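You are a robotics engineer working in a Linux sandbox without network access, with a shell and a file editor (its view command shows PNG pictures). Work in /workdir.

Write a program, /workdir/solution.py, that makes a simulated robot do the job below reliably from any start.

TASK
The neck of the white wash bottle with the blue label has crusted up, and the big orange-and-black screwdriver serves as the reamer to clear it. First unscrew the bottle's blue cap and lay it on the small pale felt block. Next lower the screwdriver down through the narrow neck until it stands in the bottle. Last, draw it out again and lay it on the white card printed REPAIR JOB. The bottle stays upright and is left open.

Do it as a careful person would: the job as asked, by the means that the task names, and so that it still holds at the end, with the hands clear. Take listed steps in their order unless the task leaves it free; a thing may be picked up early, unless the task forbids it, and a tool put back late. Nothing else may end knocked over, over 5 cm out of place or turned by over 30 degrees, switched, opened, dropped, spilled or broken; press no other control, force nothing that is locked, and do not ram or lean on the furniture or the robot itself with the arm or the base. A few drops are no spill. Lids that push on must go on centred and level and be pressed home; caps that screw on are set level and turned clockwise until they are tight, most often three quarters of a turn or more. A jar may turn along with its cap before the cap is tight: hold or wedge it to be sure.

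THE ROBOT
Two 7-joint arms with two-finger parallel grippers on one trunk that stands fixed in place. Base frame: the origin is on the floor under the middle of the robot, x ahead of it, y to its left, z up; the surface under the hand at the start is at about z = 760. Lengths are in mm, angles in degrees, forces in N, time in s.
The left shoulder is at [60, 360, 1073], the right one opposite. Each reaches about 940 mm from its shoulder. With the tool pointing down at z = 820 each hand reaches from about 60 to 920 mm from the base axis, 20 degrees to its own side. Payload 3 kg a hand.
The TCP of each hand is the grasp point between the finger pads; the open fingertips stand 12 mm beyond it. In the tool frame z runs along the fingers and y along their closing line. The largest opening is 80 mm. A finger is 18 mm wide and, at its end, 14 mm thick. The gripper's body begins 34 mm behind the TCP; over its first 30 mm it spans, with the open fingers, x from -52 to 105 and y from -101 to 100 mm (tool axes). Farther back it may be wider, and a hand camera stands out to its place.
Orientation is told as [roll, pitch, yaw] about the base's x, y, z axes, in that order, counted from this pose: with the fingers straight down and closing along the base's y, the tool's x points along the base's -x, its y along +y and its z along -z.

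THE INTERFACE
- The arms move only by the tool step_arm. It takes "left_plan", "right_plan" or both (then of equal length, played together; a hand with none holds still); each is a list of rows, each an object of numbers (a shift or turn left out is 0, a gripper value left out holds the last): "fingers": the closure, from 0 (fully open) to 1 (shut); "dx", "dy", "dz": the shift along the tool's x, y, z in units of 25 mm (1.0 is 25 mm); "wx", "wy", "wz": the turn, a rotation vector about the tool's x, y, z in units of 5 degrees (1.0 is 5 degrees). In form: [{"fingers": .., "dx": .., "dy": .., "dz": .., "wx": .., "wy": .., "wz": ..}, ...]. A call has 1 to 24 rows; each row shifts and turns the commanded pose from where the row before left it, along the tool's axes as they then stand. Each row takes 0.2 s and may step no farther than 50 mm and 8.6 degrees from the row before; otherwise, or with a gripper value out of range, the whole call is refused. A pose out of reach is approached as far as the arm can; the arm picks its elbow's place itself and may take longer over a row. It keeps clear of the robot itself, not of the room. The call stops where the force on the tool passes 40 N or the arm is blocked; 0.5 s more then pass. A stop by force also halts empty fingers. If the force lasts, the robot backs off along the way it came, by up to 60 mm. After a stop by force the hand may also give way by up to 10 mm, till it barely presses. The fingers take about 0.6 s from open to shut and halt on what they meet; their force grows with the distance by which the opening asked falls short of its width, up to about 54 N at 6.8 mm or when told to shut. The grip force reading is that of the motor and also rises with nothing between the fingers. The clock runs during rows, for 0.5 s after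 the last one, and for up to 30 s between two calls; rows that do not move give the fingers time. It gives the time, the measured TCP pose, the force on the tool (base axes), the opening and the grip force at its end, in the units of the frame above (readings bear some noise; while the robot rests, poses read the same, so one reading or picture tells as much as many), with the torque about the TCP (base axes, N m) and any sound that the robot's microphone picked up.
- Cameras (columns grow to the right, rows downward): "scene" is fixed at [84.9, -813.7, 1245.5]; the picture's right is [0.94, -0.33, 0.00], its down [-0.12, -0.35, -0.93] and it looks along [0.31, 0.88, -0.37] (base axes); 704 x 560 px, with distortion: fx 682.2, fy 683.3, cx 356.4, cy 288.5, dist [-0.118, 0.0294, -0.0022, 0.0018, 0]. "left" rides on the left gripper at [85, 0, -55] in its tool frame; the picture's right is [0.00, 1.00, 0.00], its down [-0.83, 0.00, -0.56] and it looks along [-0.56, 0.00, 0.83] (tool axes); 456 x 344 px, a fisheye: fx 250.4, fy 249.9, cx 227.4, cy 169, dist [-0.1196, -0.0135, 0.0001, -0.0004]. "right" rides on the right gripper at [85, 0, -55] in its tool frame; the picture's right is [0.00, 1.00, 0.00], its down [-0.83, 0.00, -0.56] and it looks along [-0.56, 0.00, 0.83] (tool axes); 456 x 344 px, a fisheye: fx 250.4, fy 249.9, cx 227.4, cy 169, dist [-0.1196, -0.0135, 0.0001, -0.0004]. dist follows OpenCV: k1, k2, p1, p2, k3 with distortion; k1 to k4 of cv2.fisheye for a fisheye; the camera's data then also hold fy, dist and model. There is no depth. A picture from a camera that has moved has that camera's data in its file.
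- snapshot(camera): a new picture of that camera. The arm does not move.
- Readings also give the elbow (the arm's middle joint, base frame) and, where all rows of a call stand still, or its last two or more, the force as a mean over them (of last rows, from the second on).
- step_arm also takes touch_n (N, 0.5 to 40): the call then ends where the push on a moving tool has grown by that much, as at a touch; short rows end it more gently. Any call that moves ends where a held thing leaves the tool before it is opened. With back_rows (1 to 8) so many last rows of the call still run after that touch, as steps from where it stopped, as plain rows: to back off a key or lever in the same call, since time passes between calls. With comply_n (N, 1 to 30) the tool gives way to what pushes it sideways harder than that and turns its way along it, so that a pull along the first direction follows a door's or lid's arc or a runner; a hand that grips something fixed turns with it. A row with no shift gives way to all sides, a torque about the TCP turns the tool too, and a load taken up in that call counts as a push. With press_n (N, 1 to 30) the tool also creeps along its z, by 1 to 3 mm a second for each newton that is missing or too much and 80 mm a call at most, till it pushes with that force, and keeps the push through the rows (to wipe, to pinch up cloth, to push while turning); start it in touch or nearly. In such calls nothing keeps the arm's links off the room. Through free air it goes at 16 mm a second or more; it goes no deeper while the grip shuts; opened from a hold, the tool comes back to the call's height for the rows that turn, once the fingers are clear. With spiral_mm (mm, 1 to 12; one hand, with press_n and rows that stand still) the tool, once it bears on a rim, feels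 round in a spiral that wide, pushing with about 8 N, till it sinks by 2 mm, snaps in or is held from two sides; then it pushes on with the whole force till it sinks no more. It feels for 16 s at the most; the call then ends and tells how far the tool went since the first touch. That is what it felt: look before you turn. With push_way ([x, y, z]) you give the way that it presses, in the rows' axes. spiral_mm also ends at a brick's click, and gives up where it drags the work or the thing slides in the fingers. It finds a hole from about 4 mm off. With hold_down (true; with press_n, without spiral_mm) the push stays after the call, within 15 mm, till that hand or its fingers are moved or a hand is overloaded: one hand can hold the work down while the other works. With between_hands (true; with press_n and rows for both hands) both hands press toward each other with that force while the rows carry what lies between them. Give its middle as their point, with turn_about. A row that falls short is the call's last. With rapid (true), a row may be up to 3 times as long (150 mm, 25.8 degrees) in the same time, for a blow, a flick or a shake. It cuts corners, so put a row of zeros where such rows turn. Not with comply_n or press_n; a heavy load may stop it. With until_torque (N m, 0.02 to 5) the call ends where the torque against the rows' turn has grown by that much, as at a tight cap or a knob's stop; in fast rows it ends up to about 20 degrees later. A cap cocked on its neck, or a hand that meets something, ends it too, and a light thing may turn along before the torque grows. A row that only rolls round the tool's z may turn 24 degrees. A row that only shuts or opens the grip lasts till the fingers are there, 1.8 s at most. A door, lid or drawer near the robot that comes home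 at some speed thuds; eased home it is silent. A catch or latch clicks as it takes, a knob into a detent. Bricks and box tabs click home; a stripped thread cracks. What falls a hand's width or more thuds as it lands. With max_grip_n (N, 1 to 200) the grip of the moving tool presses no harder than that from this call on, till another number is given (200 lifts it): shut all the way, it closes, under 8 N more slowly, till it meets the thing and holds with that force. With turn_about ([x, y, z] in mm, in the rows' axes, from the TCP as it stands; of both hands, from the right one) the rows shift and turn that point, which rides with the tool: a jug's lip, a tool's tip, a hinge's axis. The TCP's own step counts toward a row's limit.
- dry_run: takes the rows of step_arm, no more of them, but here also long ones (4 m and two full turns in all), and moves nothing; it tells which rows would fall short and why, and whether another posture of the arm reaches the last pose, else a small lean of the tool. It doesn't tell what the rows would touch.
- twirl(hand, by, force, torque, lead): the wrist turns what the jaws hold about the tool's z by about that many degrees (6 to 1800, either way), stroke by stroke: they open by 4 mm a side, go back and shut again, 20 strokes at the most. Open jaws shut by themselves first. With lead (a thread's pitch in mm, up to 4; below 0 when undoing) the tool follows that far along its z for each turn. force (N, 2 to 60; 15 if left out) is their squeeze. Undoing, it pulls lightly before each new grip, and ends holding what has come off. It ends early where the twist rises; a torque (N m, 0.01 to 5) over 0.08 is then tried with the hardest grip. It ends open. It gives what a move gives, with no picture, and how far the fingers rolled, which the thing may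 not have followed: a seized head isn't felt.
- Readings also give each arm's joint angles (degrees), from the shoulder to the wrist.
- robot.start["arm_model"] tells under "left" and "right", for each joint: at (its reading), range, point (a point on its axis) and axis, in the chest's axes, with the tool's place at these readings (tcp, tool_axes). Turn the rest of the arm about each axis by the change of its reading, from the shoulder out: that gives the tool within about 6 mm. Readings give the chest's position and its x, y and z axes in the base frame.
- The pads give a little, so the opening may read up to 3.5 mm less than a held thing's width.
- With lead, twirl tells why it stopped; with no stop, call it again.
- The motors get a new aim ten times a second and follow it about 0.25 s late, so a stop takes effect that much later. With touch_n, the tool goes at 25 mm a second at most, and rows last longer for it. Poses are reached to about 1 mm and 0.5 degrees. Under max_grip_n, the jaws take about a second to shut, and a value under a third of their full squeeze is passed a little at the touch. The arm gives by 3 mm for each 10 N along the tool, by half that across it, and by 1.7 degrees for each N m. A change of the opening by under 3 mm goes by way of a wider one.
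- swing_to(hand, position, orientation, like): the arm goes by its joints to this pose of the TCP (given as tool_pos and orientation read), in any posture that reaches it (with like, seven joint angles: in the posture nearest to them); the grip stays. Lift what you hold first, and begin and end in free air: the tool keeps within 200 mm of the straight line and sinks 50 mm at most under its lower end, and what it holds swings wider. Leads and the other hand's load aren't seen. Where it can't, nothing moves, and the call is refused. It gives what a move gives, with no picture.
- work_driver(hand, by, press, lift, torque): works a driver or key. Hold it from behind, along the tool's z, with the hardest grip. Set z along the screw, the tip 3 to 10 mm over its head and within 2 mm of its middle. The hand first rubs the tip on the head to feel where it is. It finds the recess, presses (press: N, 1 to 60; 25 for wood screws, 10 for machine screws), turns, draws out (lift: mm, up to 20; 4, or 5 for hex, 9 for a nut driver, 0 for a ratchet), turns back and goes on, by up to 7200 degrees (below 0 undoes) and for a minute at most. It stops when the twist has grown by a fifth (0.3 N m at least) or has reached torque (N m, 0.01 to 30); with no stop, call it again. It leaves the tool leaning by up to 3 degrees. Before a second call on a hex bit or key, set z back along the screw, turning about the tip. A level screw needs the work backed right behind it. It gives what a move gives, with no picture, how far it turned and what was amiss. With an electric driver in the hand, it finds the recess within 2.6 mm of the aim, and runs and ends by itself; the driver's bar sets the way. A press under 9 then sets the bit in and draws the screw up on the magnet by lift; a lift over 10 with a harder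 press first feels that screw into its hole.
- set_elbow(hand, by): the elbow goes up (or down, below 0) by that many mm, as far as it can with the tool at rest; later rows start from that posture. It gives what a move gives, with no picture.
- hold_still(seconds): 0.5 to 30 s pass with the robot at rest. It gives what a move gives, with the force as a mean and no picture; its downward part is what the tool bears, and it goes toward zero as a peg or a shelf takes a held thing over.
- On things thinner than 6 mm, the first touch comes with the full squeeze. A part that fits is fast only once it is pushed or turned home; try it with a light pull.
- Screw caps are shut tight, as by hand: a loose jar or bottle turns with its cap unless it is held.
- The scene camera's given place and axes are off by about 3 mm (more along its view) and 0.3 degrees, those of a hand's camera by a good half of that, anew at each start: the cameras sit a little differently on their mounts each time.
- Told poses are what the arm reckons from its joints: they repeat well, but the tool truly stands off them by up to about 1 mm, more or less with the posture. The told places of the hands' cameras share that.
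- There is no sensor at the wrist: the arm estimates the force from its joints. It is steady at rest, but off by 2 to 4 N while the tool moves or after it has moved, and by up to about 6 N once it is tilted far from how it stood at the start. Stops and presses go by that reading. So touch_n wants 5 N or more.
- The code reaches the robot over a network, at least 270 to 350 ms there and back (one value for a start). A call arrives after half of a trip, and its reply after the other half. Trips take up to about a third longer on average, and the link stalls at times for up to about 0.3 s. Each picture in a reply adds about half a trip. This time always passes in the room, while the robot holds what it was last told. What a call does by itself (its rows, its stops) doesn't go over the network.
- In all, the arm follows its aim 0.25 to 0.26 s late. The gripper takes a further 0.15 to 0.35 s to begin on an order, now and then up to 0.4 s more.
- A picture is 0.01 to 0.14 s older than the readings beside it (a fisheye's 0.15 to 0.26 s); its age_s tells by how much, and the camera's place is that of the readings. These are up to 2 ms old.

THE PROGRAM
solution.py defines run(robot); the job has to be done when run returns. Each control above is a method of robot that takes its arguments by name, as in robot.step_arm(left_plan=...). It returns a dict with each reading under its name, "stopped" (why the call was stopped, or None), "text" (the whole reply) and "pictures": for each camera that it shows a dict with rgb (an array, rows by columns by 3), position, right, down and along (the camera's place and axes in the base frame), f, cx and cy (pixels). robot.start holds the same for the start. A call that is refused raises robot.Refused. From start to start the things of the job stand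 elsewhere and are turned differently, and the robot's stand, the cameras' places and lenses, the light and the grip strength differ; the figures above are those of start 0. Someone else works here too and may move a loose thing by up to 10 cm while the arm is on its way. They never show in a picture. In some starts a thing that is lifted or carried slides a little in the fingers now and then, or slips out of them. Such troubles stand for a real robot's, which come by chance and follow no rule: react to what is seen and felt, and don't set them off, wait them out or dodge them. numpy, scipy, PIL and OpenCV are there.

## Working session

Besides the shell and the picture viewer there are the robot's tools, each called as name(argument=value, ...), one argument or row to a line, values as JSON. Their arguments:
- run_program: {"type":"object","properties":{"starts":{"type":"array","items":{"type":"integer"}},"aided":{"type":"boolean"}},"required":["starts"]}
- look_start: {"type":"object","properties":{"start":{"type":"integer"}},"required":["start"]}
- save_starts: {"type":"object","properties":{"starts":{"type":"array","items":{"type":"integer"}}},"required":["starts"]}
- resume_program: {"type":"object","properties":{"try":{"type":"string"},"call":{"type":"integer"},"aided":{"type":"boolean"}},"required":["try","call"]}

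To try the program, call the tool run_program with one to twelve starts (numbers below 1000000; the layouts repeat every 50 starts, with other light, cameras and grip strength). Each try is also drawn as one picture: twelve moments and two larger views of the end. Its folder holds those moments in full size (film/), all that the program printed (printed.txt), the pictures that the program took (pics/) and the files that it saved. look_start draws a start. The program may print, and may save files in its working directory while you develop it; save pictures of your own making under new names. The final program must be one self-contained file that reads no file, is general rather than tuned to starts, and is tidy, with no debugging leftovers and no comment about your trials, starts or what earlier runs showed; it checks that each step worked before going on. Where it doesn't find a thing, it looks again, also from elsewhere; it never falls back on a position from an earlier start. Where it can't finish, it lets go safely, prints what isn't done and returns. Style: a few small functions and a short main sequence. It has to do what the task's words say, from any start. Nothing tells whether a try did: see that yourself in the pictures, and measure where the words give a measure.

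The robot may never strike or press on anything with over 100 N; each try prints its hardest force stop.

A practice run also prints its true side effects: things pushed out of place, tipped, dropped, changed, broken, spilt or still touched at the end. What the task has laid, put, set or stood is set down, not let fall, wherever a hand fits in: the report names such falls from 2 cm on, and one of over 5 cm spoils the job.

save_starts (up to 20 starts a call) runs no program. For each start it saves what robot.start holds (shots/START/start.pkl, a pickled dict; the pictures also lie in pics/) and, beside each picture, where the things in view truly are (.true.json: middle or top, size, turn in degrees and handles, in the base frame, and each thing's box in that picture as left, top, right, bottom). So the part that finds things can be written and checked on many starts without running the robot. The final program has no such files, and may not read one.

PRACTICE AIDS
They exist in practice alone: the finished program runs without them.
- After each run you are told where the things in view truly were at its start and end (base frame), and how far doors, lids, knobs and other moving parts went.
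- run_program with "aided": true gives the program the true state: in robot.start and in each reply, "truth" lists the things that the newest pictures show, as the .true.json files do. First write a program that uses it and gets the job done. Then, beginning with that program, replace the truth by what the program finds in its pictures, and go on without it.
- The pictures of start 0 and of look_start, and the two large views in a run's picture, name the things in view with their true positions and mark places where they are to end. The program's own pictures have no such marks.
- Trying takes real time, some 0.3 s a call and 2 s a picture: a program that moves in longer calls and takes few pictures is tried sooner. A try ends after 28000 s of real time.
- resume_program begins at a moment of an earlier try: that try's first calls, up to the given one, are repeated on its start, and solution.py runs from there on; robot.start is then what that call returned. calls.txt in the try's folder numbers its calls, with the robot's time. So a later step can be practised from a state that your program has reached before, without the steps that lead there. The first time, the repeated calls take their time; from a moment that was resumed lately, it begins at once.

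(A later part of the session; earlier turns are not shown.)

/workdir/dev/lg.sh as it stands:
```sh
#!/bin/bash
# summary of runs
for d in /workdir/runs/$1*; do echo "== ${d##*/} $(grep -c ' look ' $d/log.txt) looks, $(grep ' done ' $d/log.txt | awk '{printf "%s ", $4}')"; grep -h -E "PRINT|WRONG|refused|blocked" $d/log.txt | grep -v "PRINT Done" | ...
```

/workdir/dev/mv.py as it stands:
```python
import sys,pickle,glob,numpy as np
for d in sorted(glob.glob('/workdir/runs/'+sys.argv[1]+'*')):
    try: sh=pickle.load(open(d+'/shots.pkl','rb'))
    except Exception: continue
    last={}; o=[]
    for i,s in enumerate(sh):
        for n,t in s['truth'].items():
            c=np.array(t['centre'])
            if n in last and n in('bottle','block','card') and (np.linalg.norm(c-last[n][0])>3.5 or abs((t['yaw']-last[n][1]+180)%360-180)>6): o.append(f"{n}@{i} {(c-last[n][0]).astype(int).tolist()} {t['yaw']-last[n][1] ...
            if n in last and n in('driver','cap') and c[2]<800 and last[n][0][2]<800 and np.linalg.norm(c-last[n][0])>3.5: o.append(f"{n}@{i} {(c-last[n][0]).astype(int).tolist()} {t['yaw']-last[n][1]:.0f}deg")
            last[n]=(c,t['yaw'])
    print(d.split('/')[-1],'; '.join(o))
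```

run_program(
  starts=[71,72,79,80,83,84,100,101,103,104,105,106],
  aided=true,
)

```text
start 71: the program ran to its end; ended at 280 s after 124 calls; force stops 0; side effects: none; picture: runs/018_start71/film.png
truly, at the start (base frame, mm): board wash bottle middle [421.0, -8.0, 839.0], turned 146.0 degrees; felt polishing block middle [403.0, 139.0, 772.0], turned 108.0 degrees; cross screwdriver middle [470.0, 150.0, 775.0], turned 90.0 degrees; wash bottle top [421.0, -8.0, 764.0], turned 146.0 degrees; index card middle [385.0, -120.0, 761.0], turned 90.0 degrees; curing box lid middle [630.0, 340.0, 836.0], turned to -0.0 degrees (shut 0.0, open 105.0); white UV curing box middle [630.0, 340.0, 794.0], turned 90.0 degrees; curing box key middle [566.0, 310.0, 785.0], slid to -0.0 (shut 0.0, open 2.0); mics drawer middle [777.0, -444.0, 944.0], slid to 0.0 (shut 0.0, open 95.0); ultrasonic bath lid middle [629.0, 70.0, 883.0], turned to -0.0 degrees (shut 0.0, open 105.0); clear glass guard middle [475.0, 350.0, 769.0], turned 87.0 degrees; blue screen heater middle [630.0, -200.0, 800.0], turned 90.0 degrees; white UV curing box plug middle [873.0, 340.0, 860.0], turned -90.0 degrees; gold phone middle [475.0, 350.0, 764.0], turned 87.0 degrees; screen heater key middle [553.0, -230.0, 788.0], slid to -0.0 (shut 0.0, open 2.0); white UV curing box cord middle [794.0, 349.0, 774.0]
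truly, at the end (base frame, mm): board wash bottle middle [421.0, -6.0, 839.0], turned 146.0 degrees; felt polishing block middle [403.0, 139.0, 772.0], turned 108.0 degrees; cross screwdriver middle [396.0, -106.0, 775.0], turned 48.0 degrees; wash bottle top [421.0, -6.0, 764.0], turned 146.0 degrees; index card middle [385.0, -120.0, 761.0], turned 90.0 degrees
truly, parts that move: curing box lid turns from 0 (shut) to 105 (open) degrees: -0 at the start, -0 to -0 on the way, -0 at the end; curing box key slides from 0 (shut) to 2 (open) mm: -0 at the start, -0 to -0 on the way, -0 at the end; mics drawer slides from 0 (shut) to 95 (open) mm: 0 at the start, 0 to 0 on the way, 0 at the end; ultrasonic bath lid turns from 0 (shut) to 105 (open) degrees: -0 at the start, -0 to -0 on the way, -0 at the end; screen heater key slides from 0 (shut) to 2 (open) mm: -0 at the start, -0 to -0 on the way, -0 at the end; ultrasonic bath key slides from 0 (shut) to 2 (open) mm: -0 at the start, -0 to -0 on the way, -0 at the end; cameras drawer slides from 0 (shut) to 95 (open) mm: 0 at the start, 0 to 0 on the way, 0 at the end; ports drawer slides from 0 (shut) to 95 (open) mm: 0 at the start, 0 to 0 on the way, 0 at the end
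While trying to stand the screwdriver in the bottle: the driver did not come to rest where it should.
Done.

start 72: the program ran to its end; ended at 257 s after 108 calls; force stops 0; side effects: none; picture: runs/018_start72/film.png
truly, at the start (base frame, mm): board wash bottle middle [467.0, -89.0, 839.0], turned 78.0 degrees; felt polishing block middle [379.0, 58.0, 772.0], turned -48.0 degrees; cross screwdriver middle [470.0, 100.0, 775.0], turned 90.0 degrees; wash bottle top [467.0, -89.0, 764.0], turned 78.0 degrees; index card middle [385.0, -170.0, 761.0], turned 90.0 degrees; ultrasonic bath lid middle [629.0, 20.0, 883.0], turned to -0.0 degrees (shut 0.0, open 105.0); blue screen heater middle [630.0, -250.0, 800.0], turned 90.0 degrees; blue bottle cap middle [467.0, -89.0, 913.0], turned 78.0 degrees; screen heater key middle [554.0, -280.0, 788.0], slid to -0.0 (shut 0.0, open 2.0); curing box lid middle [630.0, 290.0, 836.0], turned to -0.0 degrees (shut 0.0, open 105.0); mics drawer middle [777.0, -493.0, 944.0], slid to 0.0 (shut 0.0, open 95.0); steel ultrasonic bath middle [630.0, 20.0, 820.0], turned 90.0 degrees; cracked screen middle [465.0, -280.0, 768.0], turned 94.0 degrees; curing box key middle [566.0, 260.0, 785.0], slid to -0.0 (shut 0.0, open 2.0); red broken phone middle [465.0, -280.0, 763.0], turned 94.0 degrees; white UV curing box middle [630.0, 290.0, 794.0], turned 90.0 degrees
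truly, at the end (base frame, mm): board wash bottle middle [467.0, -88.0, 839.0], turned 78.0 degrees; felt polishing block middle [379.0, 58.0, 772.0], turned -48.0 degrees; cross screwdriver middle [369.0, -184.0, 778.0], turned -106.0 degrees; wash bottle top [467.0, -88.0, 764.0], turned 78.0 degrees; index card middle [385.0, -170.0, 761.0], turned 90.0 degrees; mics drawer middle [777.0, -493.0, 944.0], slid to 0.0 (shut 0.0, open 95.0)
truly, parts that move: ultrasonic bath lid turns from 0 (shut) to 105 (open) degrees: -0 at the start, -0 to -0 on the way, -0 at the end; screen heater key slides from 0 (shut) to 2 (open) mm: -0 at the start, -0 to -0 on the way, -0 at the end; curing box lid turns from 0 (shut) to 105 (open) degrees: -0 at the start, -0 to -0 on the way, -0 at the end; mics drawer slides from 0 (shut) to 95 (open) mm: 0 at the start, 0 to 0 on the way, 0 at the end; curing box key slides from 0 (shut) to 2 (open) mm: -0 at the start, -0 to -0 on the way, -0 at the end; ultrasonic bath key slides from 0 (shut) to 2 (open) mm: -0 at the start, -0 to -0 on the way, -0 at the end; top bench drawer slides from 0 (shut) to 360 (open) mm: 0 at the start, 0 to 0 on the way, 0 at the end; cameras drawer slides from 0 (shut) to 95 (open) mm: 0 at the start, 0 to 0 on the way, 0 at the end
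Done.

start 79: the program ran to its end; ended at 250 s after 106 calls; force stops 0; side effects: none; picture: runs/018_start79/film.png
truly, at the start (base frame, mm): board wash bottle middle [318.0, -49.0, 839.0], turned 4.0 degrees; felt polishing block middle [323.0, 94.0, 772.0], turned 81.0 degrees; cross screwdriver middle [420.0, 150.0, 775.0], turned 90.0 degrees; wash bottle top [318.0, -49.0, 764.0], turned 4.0 degrees; index card middle [310.0, -272.0, 761.0], turned 87.0 degrees; ultrasonic bath lid middle [579.0, 70.0, 883.0], turned to -0.0 degrees (shut 0.0, open 105.0); curing box lid middle [580.0, 340.0, 836.0], turned to -0.0 degrees (shut 0.0, open 105.0); white UV curing box plug middle [823.0, 340.0, 860.0], turned -90.0 degrees; steel ultrasonic bath plug middle [823.0, 70.0, 860.0], turned -90.0 degrees; steel ultrasonic bath middle [580.0, 70.0, 820.0], turned 90.0 degrees; white UV curing box middle [580.0, 340.0, 794.0], turned 90.0 degrees; blue bottle cap middle [318.0, -49.0, 913.0], turned 4.0 degrees; steel ultrasonic bath cord middle [739.0, 79.0, 774.0]; white UV curing box cord middle [743.0, 349.0, 774.0]; cracked screen middle [415.0, -230.0, 768.0], turned 94.0 degrees; mics drawer middle [727.0, -443.0, 944.0], slid to 0.0 (shut 0.0, open 95.0)
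truly, at the end (base frame, mm): board wash bottle middle [316.0, -49.0, 839.0], turned 3.0 degrees; felt polishing block middle [323.0, 94.0, 772.0], turned 81.0 degrees; cross screwdriver middle [317.0, -254.0, 777.0], turned 92.0 degrees; wash bottle top [316.0, -49.0, 764.0], turned 3.0 degrees; index card middle [310.0, -272.0, 761.0], turned 87.0 degrees; mics drawer middle [727.0, -443.0, 944.0], slid to 0.0 (shut 0.0, open 95.0); ports drawer middle [727.0, -526.0, 944.0], slid to 0.0 (shut 0.0, open 95.0)
truly, parts that move: ultrasonic bath lid turns from 0 (shut) to 105 (open) degrees: -0 at the start, -0 to -0 on the way, -0 at the end; curing box lid turns from 0 (shut) to 105 (open) degrees: -0 at the start, -0 to -0 on the way, -0 at the end; mics drawer slides from 0 (shut) to 95 (open) mm: 0 at the start, 0 to 0 on the way, 0 at the end; ports drawer slides from 0 (shut) to 95 (open) mm: 0 at the start, 0 to 0 on the way, 0 at the end; curing box key slides from 0 (shut) to 2 (open) mm: -0 at the start, -0 to -0 on the way, -0 at the end; battery charger key slides from 0 (shut) to 2 (open) mm: -0 at the start, -0 to -0 on the way, -0 at the end; ultrasonic bath key slides from 0 (shut) to 2 (open) mm: -0 at the start, -0 to -0 on the way, -0 at the end; screen heater key slides from 0 (shut) to 2 (open) mm: -0 at the start, -0 to -0 on the way, -0 at the end
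Done.

start 80: the program ran to its end; ended at 228 s after 100 calls; force stops 0; side effects: none; picture: runs/018_start80/film.png
truly, at the start (base frame, mm): board wash bottle middle [338.0, 64.0, 839.0], turned 138.0 degrees; felt polishing block middle [322.0, 325.0, 772.0], turned -58.0 degrees; cross screwdriver middle [420.0, 150.0, 775.0], turned 90.0 degrees; wash bottle top [338.0, 64.0, 764.0], turned 138.0 degrees; index card middle [415.0, -57.0, 761.0], turned 169.0 degrees; curing box lid middle [580.0, 340.0, 836.0], turned to -0.0 degrees (shut 0.0, open 105.0); mics drawer middle [727.0, -443.0, 944.0], slid to 0.0 (shut 0.0, open 95.0); white UV curing box middle [580.0, 340.0, 794.0], turned 90.0 degrees; blue screen heater plug middle [823.0, -200.0, 860.0], turned -90.0 degrees; blue screen heater middle [580.0, -200.0, 800.0], turned 90.0 degrees; cameras drawer middle [727.0, -443.0, 866.0], slid to 0.0 (shut 0.0, open 95.0); white UV curing box plug middle [823.0, 340.0, 860.0], turned -90.0 degrees; ultrasonic bath lid middle [579.0, 70.0, 883.0], turned to -0.0 degrees (shut 0.0, open 105.0); ports drawer middle [727.0, -526.0, 944.0], slid to 0.0 (shut 0.0, open 95.0); screen heater key middle [504.0, -230.0, 788.0], slid to -0.0 (shut 0.0, open 2.0); blue screen heater cord middle [749.0, -191.0, 775.0]
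truly, at the end (base frame, mm): board wash bottle middle [339.0, 64.0, 839.0], turned 145.0 degrees; felt polishing block middle [322.0, 325.0, 772.0], turned -58.0 degrees; cross screwdriver middle [432.0, -51.0, 775.0], turned -5.0 degrees; wash bottle top [339.0, 64.0, 764.0], turned 145.0 degrees; index card middle [415.0, -57.0, 761.0], turned 169.0 degrees; mics drawer middle [727.0, -443.0, 944.0], slid to 0.0 (shut 0.0, open 95.0); ports drawer middle [727.0, -526.0, 944.0], slid to 0.0 (shut 0.0, open 95.0)
truly, parts that move: curing box lid turns from 0 (shut) to 105 (open) degrees: -0 at the start, -0 to -0 on the way, -0 at the end; mics drawer slides from 0 (shut) to 95 (open) mm: 0 at the start, 0 to 0 on the way, 0 at the end; cameras drawer slides from 0 (shut) to 95 (open) mm: 0 at the start, 0 to 0 on the way, 0 at the end; ultrasonic bath lid turns from 0 (shut) to 105 (open) degrees: -0 at the start, -0 to -0 on the way, -0 at the end; ports drawer slides from 0 (shut) to 95 (open) mm: 0 at the start, 0 to 0 on the way, 0 at the end; screen heater key slides from 0 (shut) to 2 (open) mm: -0 at the start, -0 to -0 on the way, -0 at the end; curing box key slides from 0 (shut) to 2 (open) mm: -0 at the start, -0 to -0 on the way, -0 at the end; battery charger key slides from 0 (shut) to 2 (open) mm: -0 at the start, -0 to -0 on the way, -0 at the end
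Done.

start 83: the program ran to its end; ended at 338 s after 139 calls; force stops 0; side effects: none; picture: runs/018_start83/film.png
truly, at the start (base frame, mm): board wash bottle middle [347.0, -46.0, 839.0], turned 158.0 degrees; felt polishing block middle [355.0, 136.0, 772.0], turned -94.0 degrees; cross screwdriver middle [470.0, 200.0, 775.0], turned 90.0 degrees; wash bottle top [347.0, -46.0, 764.0], turned 158.0 degrees; index card middle [359.0, -160.0, 761.0], turned -80.0 degrees; ultrasonic bath lid middle [629.0, 120.0, 883.0], turned to -0.0 degrees (shut 0.0, open 105.0); blue bottle cap middle [347.0, -46.0, 913.0], turned 158.0 degrees; cracked screen middle [465.0, -180.0, 768.0], turned 94.0 degrees; red broken phone middle [465.0, -180.0, 763.0], turned 94.0 degrees; blue screen heater middle [630.0, -150.0, 800.0], turned 90.0 degrees; curing box lid middle [630.0, 390.0, 836.0], turned to -0.0 degrees (shut 0.0, open 105.0); steel ultrasonic bath middle [630.0, 120.0, 820.0], turned 90.0 degrees; mics drawer middle [777.0, -393.0, 944.0], slid to 0.0 (shut 0.0, open 95.0); ultrasonic bath key middle [576.0, 90.0, 787.0], slid to -0.0 (shut 0.0, open 2.0); curing box key middle [566.0, 360.0, 785.0], slid to -0.0 (shut 0.0, open 2.0); steel ultrasonic bath plug middle [873.0, 120.0, 860.0], turned -90.0 degrees
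truly, at the end (base frame, mm): board wash bottle middle [347.0, -46.0, 839.0], turned 158.0 degrees; felt polishing block middle [356.0, 137.0, 772.0], turned -94.0 degrees; cross screwdriver middle [376.0, -148.0, 777.0], turned 70.0 degrees; wash bottle top [347.0, -46.0, 764.0], turned 158.0 degrees; index card middle [358.0, -160.0, 761.0], turned -80.0 degrees; ports drawer middle [777.0, -476.0, 944.0], slid to 0.0 (shut 0.0, open 95.0)
truly, parts that move: ultrasonic bath lid turns from 0 (shut) to 105 (open) degrees: -0 at the start, -0 to -0 on the way, -0 at the end; curing box lid turns from 0 (shut) to 105 (open) degrees: -0 at the start, -0 to -0 on the way, -0 at the end; mics drawer slides from 0 (shut) to 95 (open) mm: 0 at the start, 0 to 0 on the way, 0 at the end; ultrasonic bath key slides from 0 (shut) to 2 (open) mm: -0 at the start, -0 to -0 on the way, -0 at the end; curing box key slides from 0 (shut) to 2 (open) mm: -0 at the start, -0 to -0 on the way, -0 at the end; battery charger key slides from 0 (shut) to 2 (open) mm: -0 at the start, -0 to -0 on the way, -0 at the end; screen heater key slides from 0 (shut) to 2 (open) mm: -0 at the start, -0 to -0 on the way, -0 at the end; ports drawer slides from 0 (shut) to 95 (open) mm: 0 at the start, 0 to 0 on the way, 0 at the end
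While trying to stand the screwdriver in the bottle: the left hand did not get its grip.
Done.

start 84: the program ran to its end; ended at 278 s after 115 calls; force stops 0; side effects: none; picture: runs/018_start84/film.png
truly, at the start (base frame, mm): board wash bottle middle [365.0, -5.0, 839.0], turned 176.0 degrees; felt polishing block middle [381.0, 416.0, 772.0], turned -15.0 degrees; cross screwdriver middle [437.0, 104.0, 775.0], turned -173.0 degrees; wash bottle top [365.0, -5.0, 764.0], turned 176.0 degrees; index card middle [385.0, -120.0, 761.0], turned 90.0 degrees; blue bottle cap middle [365.0, -5.0, 913.0], turned 176.0 degrees; ultrasonic bath lid middle [629.0, 70.0, 883.0], turned to -0.0 degrees (shut 0.0, open 105.0); screen heater key middle [553.0, -230.0, 788.0], slid to -0.0 (shut 0.0, open 2.0); curing box lid middle [630.0, 340.0, 836.0], turned to -0.0 degrees (shut 0.0, open 105.0); blue screen heater middle [630.0, -200.0, 800.0], turned 90.0 degrees; cracked screen middle [465.0, -230.0, 768.0], turned 94.0 degrees; red broken phone middle [465.0, -230.0, 763.0], turned 94.0 degrees; steel ultrasonic bath middle [630.0, 70.0, 820.0], turned 90.0 degrees; white UV curing box middle [630.0, 340.0, 794.0], turned 90.0 degrees; clear glass guard middle [475.0, 350.0, 769.0], turned 87.0 degrees; ultrasonic bath key middle [576.0, 40.0, 787.0], slid to -0.0 (shut 0.0, open 2.0)
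truly, at the end (base frame, mm): board wash bottle middle [364.0, -5.0, 839.0], turned 176.0 degrees; felt polishing block middle [381.0, 416.0, 772.0], turned -15.0 degrees; cross screwdriver middle [392.0, -102.0, 775.0], turned 66.0 degrees; wash bottle top [364.0, -5.0, 764.0], turned 176.0 degrees; index card middle [385.0, -120.0, 761.0], turned 90.0 degrees
truly, parts that move: ultrasonic bath lid turns from 0 (shut) to 105 (open) degrees: -0 at the start, -0 to -0 on the way, -0 at the end; screen heater key slides from 0 (shut) to 2 (open) mm: -0 at the start, -0 to -0 on the way, -0 at the end; curing box lid turns from 0 (shut) to 105 (open) degrees: -0 at the start, -0 to -0 on the way, -0 at the end; ultrasonic bath key slides from 0 (shut) to 2 (open) mm: -0 at the start, -0 to -0 on the way, -0 at the end; battery charger key slides from 0 (shut) to 2 (open) mm: -0 at the start, -0 to -0 on the way, -0 at the end; curing box key slides from 0 (shut) to 2 (open) mm: -0 at the start, -0 to -0 on the way, -0 at the end; mics drawer slides from 0 (shut) to 95 (open) mm: 0 at the start, 0 to 0 on the way, 0 at the end; cameras drawer slides from 0 (shut) to 95 (open) mm: 0 at the start, 0 to 0 on the way, 0 at the end
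While trying to stand the screwdriver in the bottle: the right hand did not get its grip.
Done.

start 100: the program ran to its end; ended at 274 s after 115 calls; force stops 0; side effects: none; picture: runs/018_start100/film.png
truly, at the start (base frame, mm): board wash bottle middle [381.0, -119.0, 839.0], turned 82.0 degrees; felt polishing block middle [374.0, 111.0, 772.0], turned 75.0 degrees; cross screwdriver middle [305.0, 18.0, 775.0], turned 171.0 degrees; wash bottle top [381.0, -119.0, 764.0], turned 82.0 degrees; index card middle [285.0, -170.0, 761.0], turned 90.0 degrees; ultrasonic bath lid middle [529.0, 20.0, 883.0], turned to -0.0 degrees (shut 0.0, open 105.0); mics drawer middle [677.0, -493.0, 944.0], slid to 0.0 (shut 0.0, open 95.0); ports drawer middle [677.0, -576.0, 944.0], slid to 0.0 (shut 0.0, open 95.0); steel ultrasonic bath plug middle [773.0, 20.0, 860.0], turned -90.0 degrees; blue bottle cap middle [381.0, -119.0, 913.0], turned 82.0 degrees; steel ultrasonic bath middle [530.0, 20.0, 820.0], turned 90.0 degrees; cameras drawer middle [677.0, -493.0, 866.0], slid to 0.0 (shut 0.0, open 95.0); blue screen heater middle [530.0, -250.0, 800.0], turned 90.0 degrees; grey spares cabinet middle [682.0, -535.0, 880.0], turned 90.0 degrees; ultrasonic bath key middle [476.0, -10.0, 787.0], slid to -0.0 (shut 0.0, open 2.0); speakers drawer middle [677.0, -576.0, 866.0], slid to 0.0 (shut 0.0, open 95.0)
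truly, at the end (base frame, mm): board wash bottle middle [381.0, -117.0, 839.0], turned 82.0 degrees; felt polishing block middle [374.0, 111.0, 772.0], turned 75.0 degrees; cross screwdriver middle [303.0, -162.0, 777.0], turned 60.0 degrees; wash bottle top [381.0, -117.0, 764.0], turned 82.0 degrees; index card middle [285.0, -170.0, 761.0], turned 90.0 degrees; mics drawer middle [677.0, -493.0, 944.0], slid to 0.0 (shut 0.0, open 95.0); ports drawer middle [677.0, -576.0, 944.0], slid to 0.0 (shut 0.0, open 95.0)
truly, parts that move: ultrasonic bath lid turns from 0 (shut) to 105 (open) degrees: -0 at the start, -0 to -0 on the way, -0 at the end; mics drawer slides from 0 (shut) to 95 (open) mm: 0 at the start, 0 to 0 on the way, 0 at the end; ports drawer slides from 0 (shut) to 95 (open) mm: 0 at the start, 0 to 0 on the way, 0 at the end; cameras drawer slides from 0 (shut) to 95 (open) mm: 0 at the start, 0 to 0 on the way, 0 at the end; ultrasonic bath key slides from 0 (shut) to 2 (open) mm: -0 at the start, -0 to -0 on the way, -0 at the end; speakers drawer slides from 0 (shut) to 95 (open) mm: 0 at the start, 0 to 0 on the way, 0 at the end; curing box lid turns from 0 (shut) to 105 (open) degrees: -0 at the start, -0 to -0 on the way, -0 at the end; curing box key slides from 0 (shut) to 2 (open) mm: -0 at the start, -0 to -0 on the way, -0 at the end
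Done.

start 101: the program ran to its end; ended at 229 s after 101 calls; force stops 0; side effects: none; picture: runs/018_start101/film.png
truly, at the start (base frame, mm): board wash bottle middle [394.0, 60.0, 839.0], turned -179.0 degrees; felt polishing block middle [372.0, 166.0, 772.0], turned -103.0 degrees; cross screwdriver middle [470.0, 100.0, 775.0], turned 90.0 degrees; wash bottle top [394.0, 60.0, 764.0], turned -179.0 degrees; index card middle [438.0, -102.0, 761.0], turned -106.0 degrees; curing box lid middle [630.0, 290.0, 836.0], turned to -0.0 degrees (shut 0.0, open 105.0); blue bottle cap middle [394.0, 60.0, 913.0], turned -179.0 degrees; curing box key middle [566.0, 260.0, 785.0], slid to -0.0 (shut 0.0, open 2.0); ultrasonic bath lid middle [629.0, 20.0, 883.0], turned to -0.0 degrees (shut 0.0, open 105.0); white UV curing box middle [630.0, 290.0, 794.0], turned 90.0 degrees; screen heater key middle [554.0, -280.0, 788.0], slid to -0.0 (shut 0.0, open 2.0); blue screen heater middle [630.0, -250.0, 800.0], turned 90.0 degrees; clear glass guard middle [475.0, 300.0, 769.0], turned 87.0 degrees; gold phone middle [475.0, 300.0, 764.0], turned 87.0 degrees; cracked screen middle [465.0, -280.0, 768.0], turned 94.0 degrees; red broken phone middle [465.0, -280.0, 763.0], turned 94.0 degrees
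truly, at the end (base frame, mm): board wash bottle middle [396.0, 60.0, 839.0], turned -179.0 degrees; felt polishing block middle [372.0, 166.0, 772.0], turned -103.0 degrees; cross screwdriver middle [444.0, -80.0, 775.0], turned 77.0 degrees; wash bottle top [396.0, 60.0, 764.0], turned -179.0 degrees; index card middle [438.0, -102.0, 761.0], turned -106.0 degrees
truly, parts that move: curing box lid turns from 0 (shut) to 105 (open) degrees: -0 at the start, -0 to -0 on the way, -0 at the end; curing box key slides from 0 (shut) to 2 (open) mm: -0 at the start, -0 to -0 on the way, -0 at the end; ultrasonic bath lid turns from 0 (shut) to 105 (open) degrees: -0 at the start, -0 to -0 on the way, -0 at the end; screen heater key slides from 0 (shut) to 2 (open) mm: -0 at the start, -0 to -0 on the way, -0 at the end; ultrasonic bath key slides from 0 (shut) to 2 (open) mm: -0 at the start, -0 to -0 on the way, -0 at the end; mics drawer slides from 0 (shut) to 95 (open) mm: 0 at the start, 0 to 0 on the way, 0 at the end; battery charger key slides from 0 (shut) to 2 (open) mm: -0 at the start, -0 to -0 on the way, -0 at the end; right cupboard door turns from 0 (shut) to 100 (open) degrees: 0 at the start, 0 to 0 on the way, 0 at the end
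Done.

start 103: the program ran to its end; ended at 250 s after 109 calls; force stops 0; side effects: none; picture: runs/018_start103/film.png
truly, at the start (base frame, mm): board wash bottle middle [348.0, 156.0, 839.0], turned -127.0 degrees; felt polishing block middle [307.0, 338.0, 772.0], turned -7.0 degrees; cross screwdriver middle [420.0, 150.0, 775.0], turned 90.0 degrees; wash bottle top [348.0, 156.0, 764.0], turned -127.0 degrees; index card middle [313.0, -41.0, 761.0], turned 96.0 degrees; blue bottle cap middle [348.0, 156.0, 913.0], turned -127.0 degrees; ultrasonic bath lid middle [579.0, 70.0, 883.0], turned to -0.0 degrees (shut 0.0, open 105.0); ultrasonic bath key middle [526.0, 40.0, 787.0], slid to -0.0 (shut 0.0, open 2.0); curing box lid middle [580.0, 340.0, 836.0], turned to -0.0 degrees (shut 0.0, open 105.0); steel ultrasonic bath middle [580.0, 70.0, 820.0], turned 90.0 degrees; screen heater key middle [503.0, -230.0, 788.0], slid to -0.0 (shut 0.0, open 2.0); blue screen heater middle [580.0, -200.0, 800.0], turned 90.0 degrees; cracked screen middle [415.0, -230.0, 768.0], turned 94.0 degrees; red broken phone middle [415.0, -230.0, 763.0], turned 94.0 degrees; curing box key middle [516.0, 310.0, 785.0], slid to -0.0 (shut 0.0, open 2.0); white UV curing box middle [580.0, 340.0, 794.0], turned 90.0 degrees
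truly, at the end (base frame, mm): board wash bottle middle [347.0, 142.0, 839.0], turned -124.0 degrees; felt polishing block middle [307.0, 338.0, 772.0], turned -7.0 degrees; cross screwdriver middle [315.0, -24.0, 775.0], turned 100.0 degrees; wash bottle top [347.0, 142.0, 764.0], turned -124.0 degrees; index card middle [313.0, -41.0, 761.0], turned 96.0 degrees; mics drawer middle [727.0, -444.0, 944.0], slid to 0.0 (shut 0.0, open 95.0); ports drawer middle [727.0, -527.0, 944.0], slid to 0.0 (shut 0.0, open 95.0)
truly, parts that move: ultrasonic bath lid turns from 0 (shut) to 105 (open) degrees: -0 at the start, -0 to -0 on the way, -0 at the end; ultrasonic bath key slides from 0 (shut) to 2 (open) mm: -0 at the start, -0 to -0 on the way, -0 at the end; curing box lid turns from 0 (shut) to 105 (open) degrees: -0 at the start, -0 to -0 on the way, -0 at the end; screen heater key slides from 0 (shut) to 2 (open) mm: -0 at the start, -0 to -0 on the way, -0 at the end; curing box key slides from 0 (shut) to 2 (open) mm: -0 at the start, -0 to -0 on the way, -0 at the end; battery charger key slides from 0 (shut) to 2 (open) mm: -0 at the start, -0 to -0 on the way, -0 at the end; mics drawer slides from 0 (shut) to 95 (open) mm: 0 at the start, 0 to 0 on the way, 0 at the end; ports drawer slides from 0 (shut) to 95 (open) mm: 0 at the start, 0 to 0 on the way, 0 at the end
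Done.

start 104: the program ran to its end; ended at 345 s after 152 calls; force stops 0; side effects: none; picture: runs/018_start104/film.png
truly, at the start (base frame, mm): board wash bottle middle [398.0, 76.0, 839.0], turned 103.0 degrees; felt polishing block middle [376.0, -16.0, 772.0], turned 135.0 degrees; cross screwdriver middle [470.0, 150.0, 775.0], turned 90.0 degrees; wash bottle top [398.0, 76.0, 764.0], turned 103.0 degrees; index card middle [385.0, -120.0, 761.0], turned 90.0 degrees; curing box lid middle [630.0, 340.0, 836.0], turned to -0.0 degrees (shut 0.0, open 105.0); blue bottle cap middle [398.0, 76.0, 913.0], turned 103.0 degrees; curing box key middle [566.0, 310.0, 785.0], slid to -0.0 (shut 0.0, open 2.0); clear glass guard middle [475.0, 350.0, 769.0], turned 87.0 degrees; gold phone middle [475.0, 350.0, 764.0], turned 87.0 degrees; ultrasonic bath lid middle [629.0, 70.0, 883.0], turned to -0.0 degrees (shut 0.0, open 105.0); white UV curing box middle [630.0, 340.0, 794.0], turned 90.0 degrees; blue screen heater middle [630.0, -200.0, 800.0], turned 90.0 degrees; screen heater key middle [554.0, -230.0, 788.0], slid to -0.0 (shut 0.0, open 2.0); ultrasonic bath key middle [576.0, 40.0, 787.0], slid to -0.0 (shut 0.0, open 2.0); cracked screen middle [465.0, -230.0, 768.0], turned 94.0 degrees
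truly, at the end (base frame, mm): board wash bottle middle [395.0, 76.0, 839.0], turned 104.0 degrees; felt polishing block middle [376.0, -16.0, 772.0], turned 135.0 degrees; cross screwdriver middle [394.0, -108.0, 777.0], turned 59.0 degrees; wash bottle top [395.0, 76.0, 764.0], turned 104.0 degrees; index card middle [385.0, -120.0, 761.0], turned 90.0 degrees; mics drawer middle [777.0, -443.0, 944.0], slid to 0.0 (shut 0.0, open 95.0)
truly, parts that move: curing box lid turns from 0 (shut) to 105 (open) degrees: -0 at the start, -0 to -0 on the way, -0 at the end; curing box key slides from 0 (shut) to 2 (open) mm: -0 at the start, -0 to -0 on the way, -0 at the end; ultrasonic bath lid turns from 0 (shut) to 105 (open) degrees: -0 at the start, -0 to -0 on the way, -0 at the end; screen heater key slides from 0 (shut) to 2 (open) mm: -0 at the start, -0 to -0 on the way, -0 at the end; ultrasonic bath key slides from 0 (shut) to 2 (open) mm: -0 at the start, -0 to -0 on the way, -0 at the end; battery charger key slides from 0 (shut) to 2 (open) mm: -0 at the start, -0 to -0 on the way, -0 at the end; mics drawer slides from 0 (shut) to 95 (open) mm: 0 at the start, 0 to 0 on the way, 0 at the end; cameras drawer slides from 0 (shut) to 95 (open) mm: 0 at the start, 0 to 0 on the way, 0 at the end
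While trying to stand the screwdriver in the bottle: the driver slipped out of the left hand.
While trying to stand the screwdriver in the bottle: the left hand did not get its grip.
While trying to draw the screwdriver out and lay it on the card: the card is not to be seen where it was.
Done.

start 105: the program ran to its end; ended at 263 s after 118 calls; force stops 0; side effects: none; picture: runs/018_start105/film.png
truly, at the start (base frame, mm): board wash bottle middle [342.0, 82.0, 839.0], turned -71.0 degrees; felt polishing block middle [297.0, 260.0, 772.0], turned 153.0 degrees; cross screwdriver middle [434.0, 183.0, 775.0], turned -95.0 degrees; wash bottle top [342.0, 82.0, 764.0], turned -71.0 degrees; index card middle [335.0, -70.0, 761.0], turned 90.0 degrees; curing box lid middle [580.0, 390.0, 836.0], turned to -0.0 degrees (shut 0.0, open 105.0); white UV curing box middle [580.0, 390.0, 794.0], turned 90.0 degrees; curing box key middle [516.0, 360.0, 785.0], slid to -0.0 (shut 0.0, open 2.0); ultrasonic bath lid middle [579.0, 120.0, 883.0], turned to -0.0 degrees (shut 0.0, open 105.0); white UV curing box plug middle [823.0, 390.0, 860.0], turned -90.0 degrees; clear glass guard middle [425.0, 400.0, 769.0], turned 87.0 degrees; gold phone middle [425.0, 400.0, 764.0], turned 87.0 degrees; blue screen heater middle [580.0, -150.0, 800.0], turned 90.0 degrees; white UV curing box cord middle [743.0, 399.0, 774.0]; screen heater key middle [503.0, -180.0, 788.0], slid to -0.0 (shut 0.0, open 2.0); steel ultrasonic bath middle [580.0, 120.0, 820.0], turned 90.0 degrees
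truly, at the end (base frame, mm): board wash bottle middle [342.0, 82.0, 839.0], turned -71.0 degrees; felt polishing block middle [297.0, 260.0, 772.0], turned 153.0 degrees; cross screwdriver middle [333.0, -86.0, 773.0], turned -119.0 degrees; wash bottle top [342.0, 82.0, 764.0], turned -71.0 degrees; index card middle [335.0, -70.0, 761.0], turned 90.0 degrees; ports drawer middle [727.0, -476.0, 944.0], slid to 0.0 (shut 0.0, open 95.0); mics drawer middle [727.0, -393.0, 944.0], slid to 0.0 (shut 0.0, open 95.0)
truly, parts that move: curing box lid turns from 0 (shut) to 105 (open) degrees: -0 at the start, -0 to -0 on the way, -0 at the end; curing box key slides from 0 (shut) to 2 (open) mm: -0 at the start, -0 to -0 on the way, -0 at the end; ultrasonic bath lid turns from 0 (shut) to 105 (open) degrees: -0 at the start, -0 to -0 on the way, -0 at the end; screen heater key slides from 0 (shut) to 2 (open) mm: -0 at the start, -0 to -0 on the way, -0 at the end; battery charger key slides from 0 (shut) to 2 (open) mm: -0 at the start, -0 to -0 on the way, -0 at the end; ultrasonic bath key slides from 0 (shut) to 2 (open) mm: -0 at the start, -0 to -0 on the way, -0 at the end; ports drawer slides from 0 (shut) to 95 (open) mm: 0 at the start, 0 to 0 on the way, 0 at the end; mics drawer slides from 0 (shut) to 95 (open) mm: 0 at the start, 0 to 0 on the way, 0 at the end
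While trying to stand the screwdriver in the bottle: the left hand met something on its way to the driver.
Done.

start 106: the program ran to its end; ended at 244 s after 111 calls; force stops 0; side effects: none; picture: runs/018_start106/film.png
truly, at the start (base frame, mm): board wash bottle middle [733.0, 25.0, 839.0], turned 41.0 degrees; felt polishing block middle [615.0, 235.0, 772.0], turned -140.0 degrees; cross screwdriver middle [720.0, 250.0, 775.0], turned 90.0 degrees; wash bottle top [733.0, 25.0, 764.0], turned 41.0 degrees; index card middle [604.0, -241.0, 761.0], turned -84.0 degrees; blue bottle cap middle [733.0, 25.0, 913.0], turned 41.0 degrees; cracked screen middle [715.0, -130.0, 768.0], turned 94.0 degrees; red broken phone middle [715.0, -130.0, 763.0], turned 94.0 degrees; clear glass guard middle [725.0, 450.0, 769.0], turned 87.0 degrees; ultrasonic bath lid middle [879.0, 170.0, 883.0], turned to -0.0 degrees (shut 0.0, open 105.0); gold phone middle [725.0, 450.0, 764.0], turned 87.0 degrees; curing box key middle [816.0, 410.0, 785.0], slid to -0.0 (shut 0.0, open 2.0); blue screen heater middle [880.0, -100.0, 800.0], turned 90.0 degrees; curing box lid middle [880.0, 440.0, 836.0], turned to -0.0 degrees (shut 0.0, open 105.0); ultrasonic bath key middle [826.0, 140.0, 787.0], slid to -0.0 (shut 0.0, open 2.0)
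truly, at the end (base frame, mm): board wash bottle middle [734.0, 25.0, 839.0], turned 43.0 degrees; felt polishing block middle [615.0, 235.0, 772.0], turned -140.0 degrees; cross screwdriver middle [604.0, -226.0, 770.0], turned 95.0 degrees; wash bottle top [734.0, 25.0, 764.0], turned 43.0 degrees; index card middle [604.0, -241.0, 761.0], turned -84.0 degrees
truly, parts that move: ultrasonic bath lid turns from 0 (shut) to 105 (open) degrees: -0 at the start, -0 to -0 on the way, -0 at the end; curing box key slides from 0 (shut) to 2 (open) mm: -0 at the start, -0 to -0 on the way, -0 at the end; curing box lid turns from 0 (shut) to 105 (open) degrees: -0 at the start, -0 to -0 on the way, -0 at the end; ultrasonic bath key slides from 0 (shut) to 2 (open) mm: -0 at the start, -0 to -0 on the way, -0 at the end; battery charger key slides from 0 (shut) to 2 (open) mm: -0 at the start, -0 to -0 on the way, -0 at the end; top bench drawer slides from 0 (shut) to 360 (open) mm: 0 at the start, 0 to 0 on the way, 0 at the end; mics drawer slides from 0 (shut) to 95 (open) mm: 0 at the start, 0 to 0 on the way, 0 at the end; cameras drawer slides from 0 (shut) to 95 (open) mm: 0 at the start, 0 to 0 on the way, 0 at the end
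Done.
```

```bash
cd /workdir && dev/lg.sh 018 170; python dev/mv.py '018'
```

```text
== 018_start100 24 looks, 140.80 200.10 252.40 268.30 274.10 
== 018_start101 24 looks, 115.60 166.60 213.20 221.20 228.80 
== 018_start103 24 looks, 131.80 189.00 234.00 243.60 249.80 
 17.0 refused R it found no way there; nothing moved
 31.4    WRONG driver [315.0 -24.0 773.0 | -79 66 75] lying {'name': 'cross screwdriver', 'centre': [315.0, -24.0, 775.0], 'size': [204.0, 34.0, 31.0], 'yaw': 100.0, 'til
== 018_start104 35 looks, 114.30 259.10 328.50 336.50 344.60 
 22.7 PRINT While trying to stand the screwdriver in the bottle: the driver slipped out of the left hand.
 29.4 PRINT While trying to stand the screwdriver in the bottle: the left hand did not get its grip.
 52.3 refused L it found no way there; nothing moved
 52.3 search blocked [387 -112 760]
 58.8    WRONG card [385.0 -120.0 760.0 | 0 0 90] lying {'name': 'index card', 'centre': [385.0, -120.0, 761.0], 'size': [127.0, 76.0, 2.0], 'yaw': 90.0, 'tilt': 0, 'foot
 59.6    WRONG card [385.0 -120.0 760.0 | 0 0 90] lying {'name': 'index card', 'centre': [385.0, -120.0, 761.0], 'size': [127.0, 76.0, 2.0], 'yaw': 90.0, 'tilt': 0, 'foot
 59.6 PRINT While trying to draw the screwdriver out and lay it on the card: the card is not to be seen where it was.
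== 018_start105 28 looks, 112.10 197.50 243.90 256.10 262.70 
 23.7 PRINT While trying to stand the screwdriver in the bottle: the left hand met something on its way to the driver.
== 018_start106 27 looks, 128.30 180.30 229.90 235.80 244.10 
== 018_start71 29 looks, 131.90 216.60 264.90 272.90 279.70 
 22.2 PRINT While trying to stand the screwdriver in the bottle: the driver did not come to rest where it should.
== 018_start72 25 looks, 140.70 193.80 241.80 251.10 257.10 
== 018_start79 25 looks, 130.50 180.20 229.20 242.70 249.50 
== 018_start80 24 looks, 110.60 168.40 211.40 219.80 228.10 
== 018_start83 32 looks, 145.10 265.10 315.40 330.90 338.20 
 33.0 PRINT While trying to stand the screwdriver in the bottle: the left hand did not get its grip.
== 018_start84 28 looks, 133.40 219.10 260.70 269.60 278.00 
 23.1 PRINT While trying to stand the screwdriver in the bottle: the right hand did not get its grip.
018_start100 
018_start101 
018_start103 bottle@9 [-2, -11, 0] 3deg
018_start104 driver@14 [3, 2, 0] 6deg; driver@17 [11, -93, 0] -1deg
018_start105 driver@15 [55, 25, 0] 3deg
018_start106 
018_start71 
018_start72 
018_start79 
018_start80 bottle@9 [0, 0, 0] 7deg
018_start83 driver@16 [71, -26, 0] -8deg; driver@19 [-91, 15, 0] 18deg
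018_start84 driver@15 [-1, 77, 0] -5deg
```

```bash
cd /workdir; ls; wc -l src/*.py solution.py; cat build.sh; ls runs | tail -30
```

```text
__pycache__
build.sh
dev
pics
runs
shots
solution.py
src
src_v13
start0
    61 src/a_geometry.py
   225 src/b_vision.py
   119 src/c_solids.py
   378 src/d_arm.py
   436 src/e_job.py
    68 src/z_dev.py
  1287 solution.py
  2574 total
#!/bin/bash
cd /workdir
if [ "$1" = final ]; then cat src/[a-e]_*.py | grep -v '# DEV$' > solution.py; else cat src/[a-e]_*.py src/z_dev.py > solution.py; fi
python -m py_compile solution.py && wc -l solution.py
014_start62
014_start66
015_start59
015_start63
015_start64
015_start65
015_start67
015_start69
015_start71
015_start72
015_start73
015_start74
015_start75
015_start77
016_start63
016_start77
017_start63
017_start69
018_start100
018_start101
018_start103
018_start104
018_start105
018_start106
018_start71
018_start72
018_start79
018_start80
018_start83
018_start84
```

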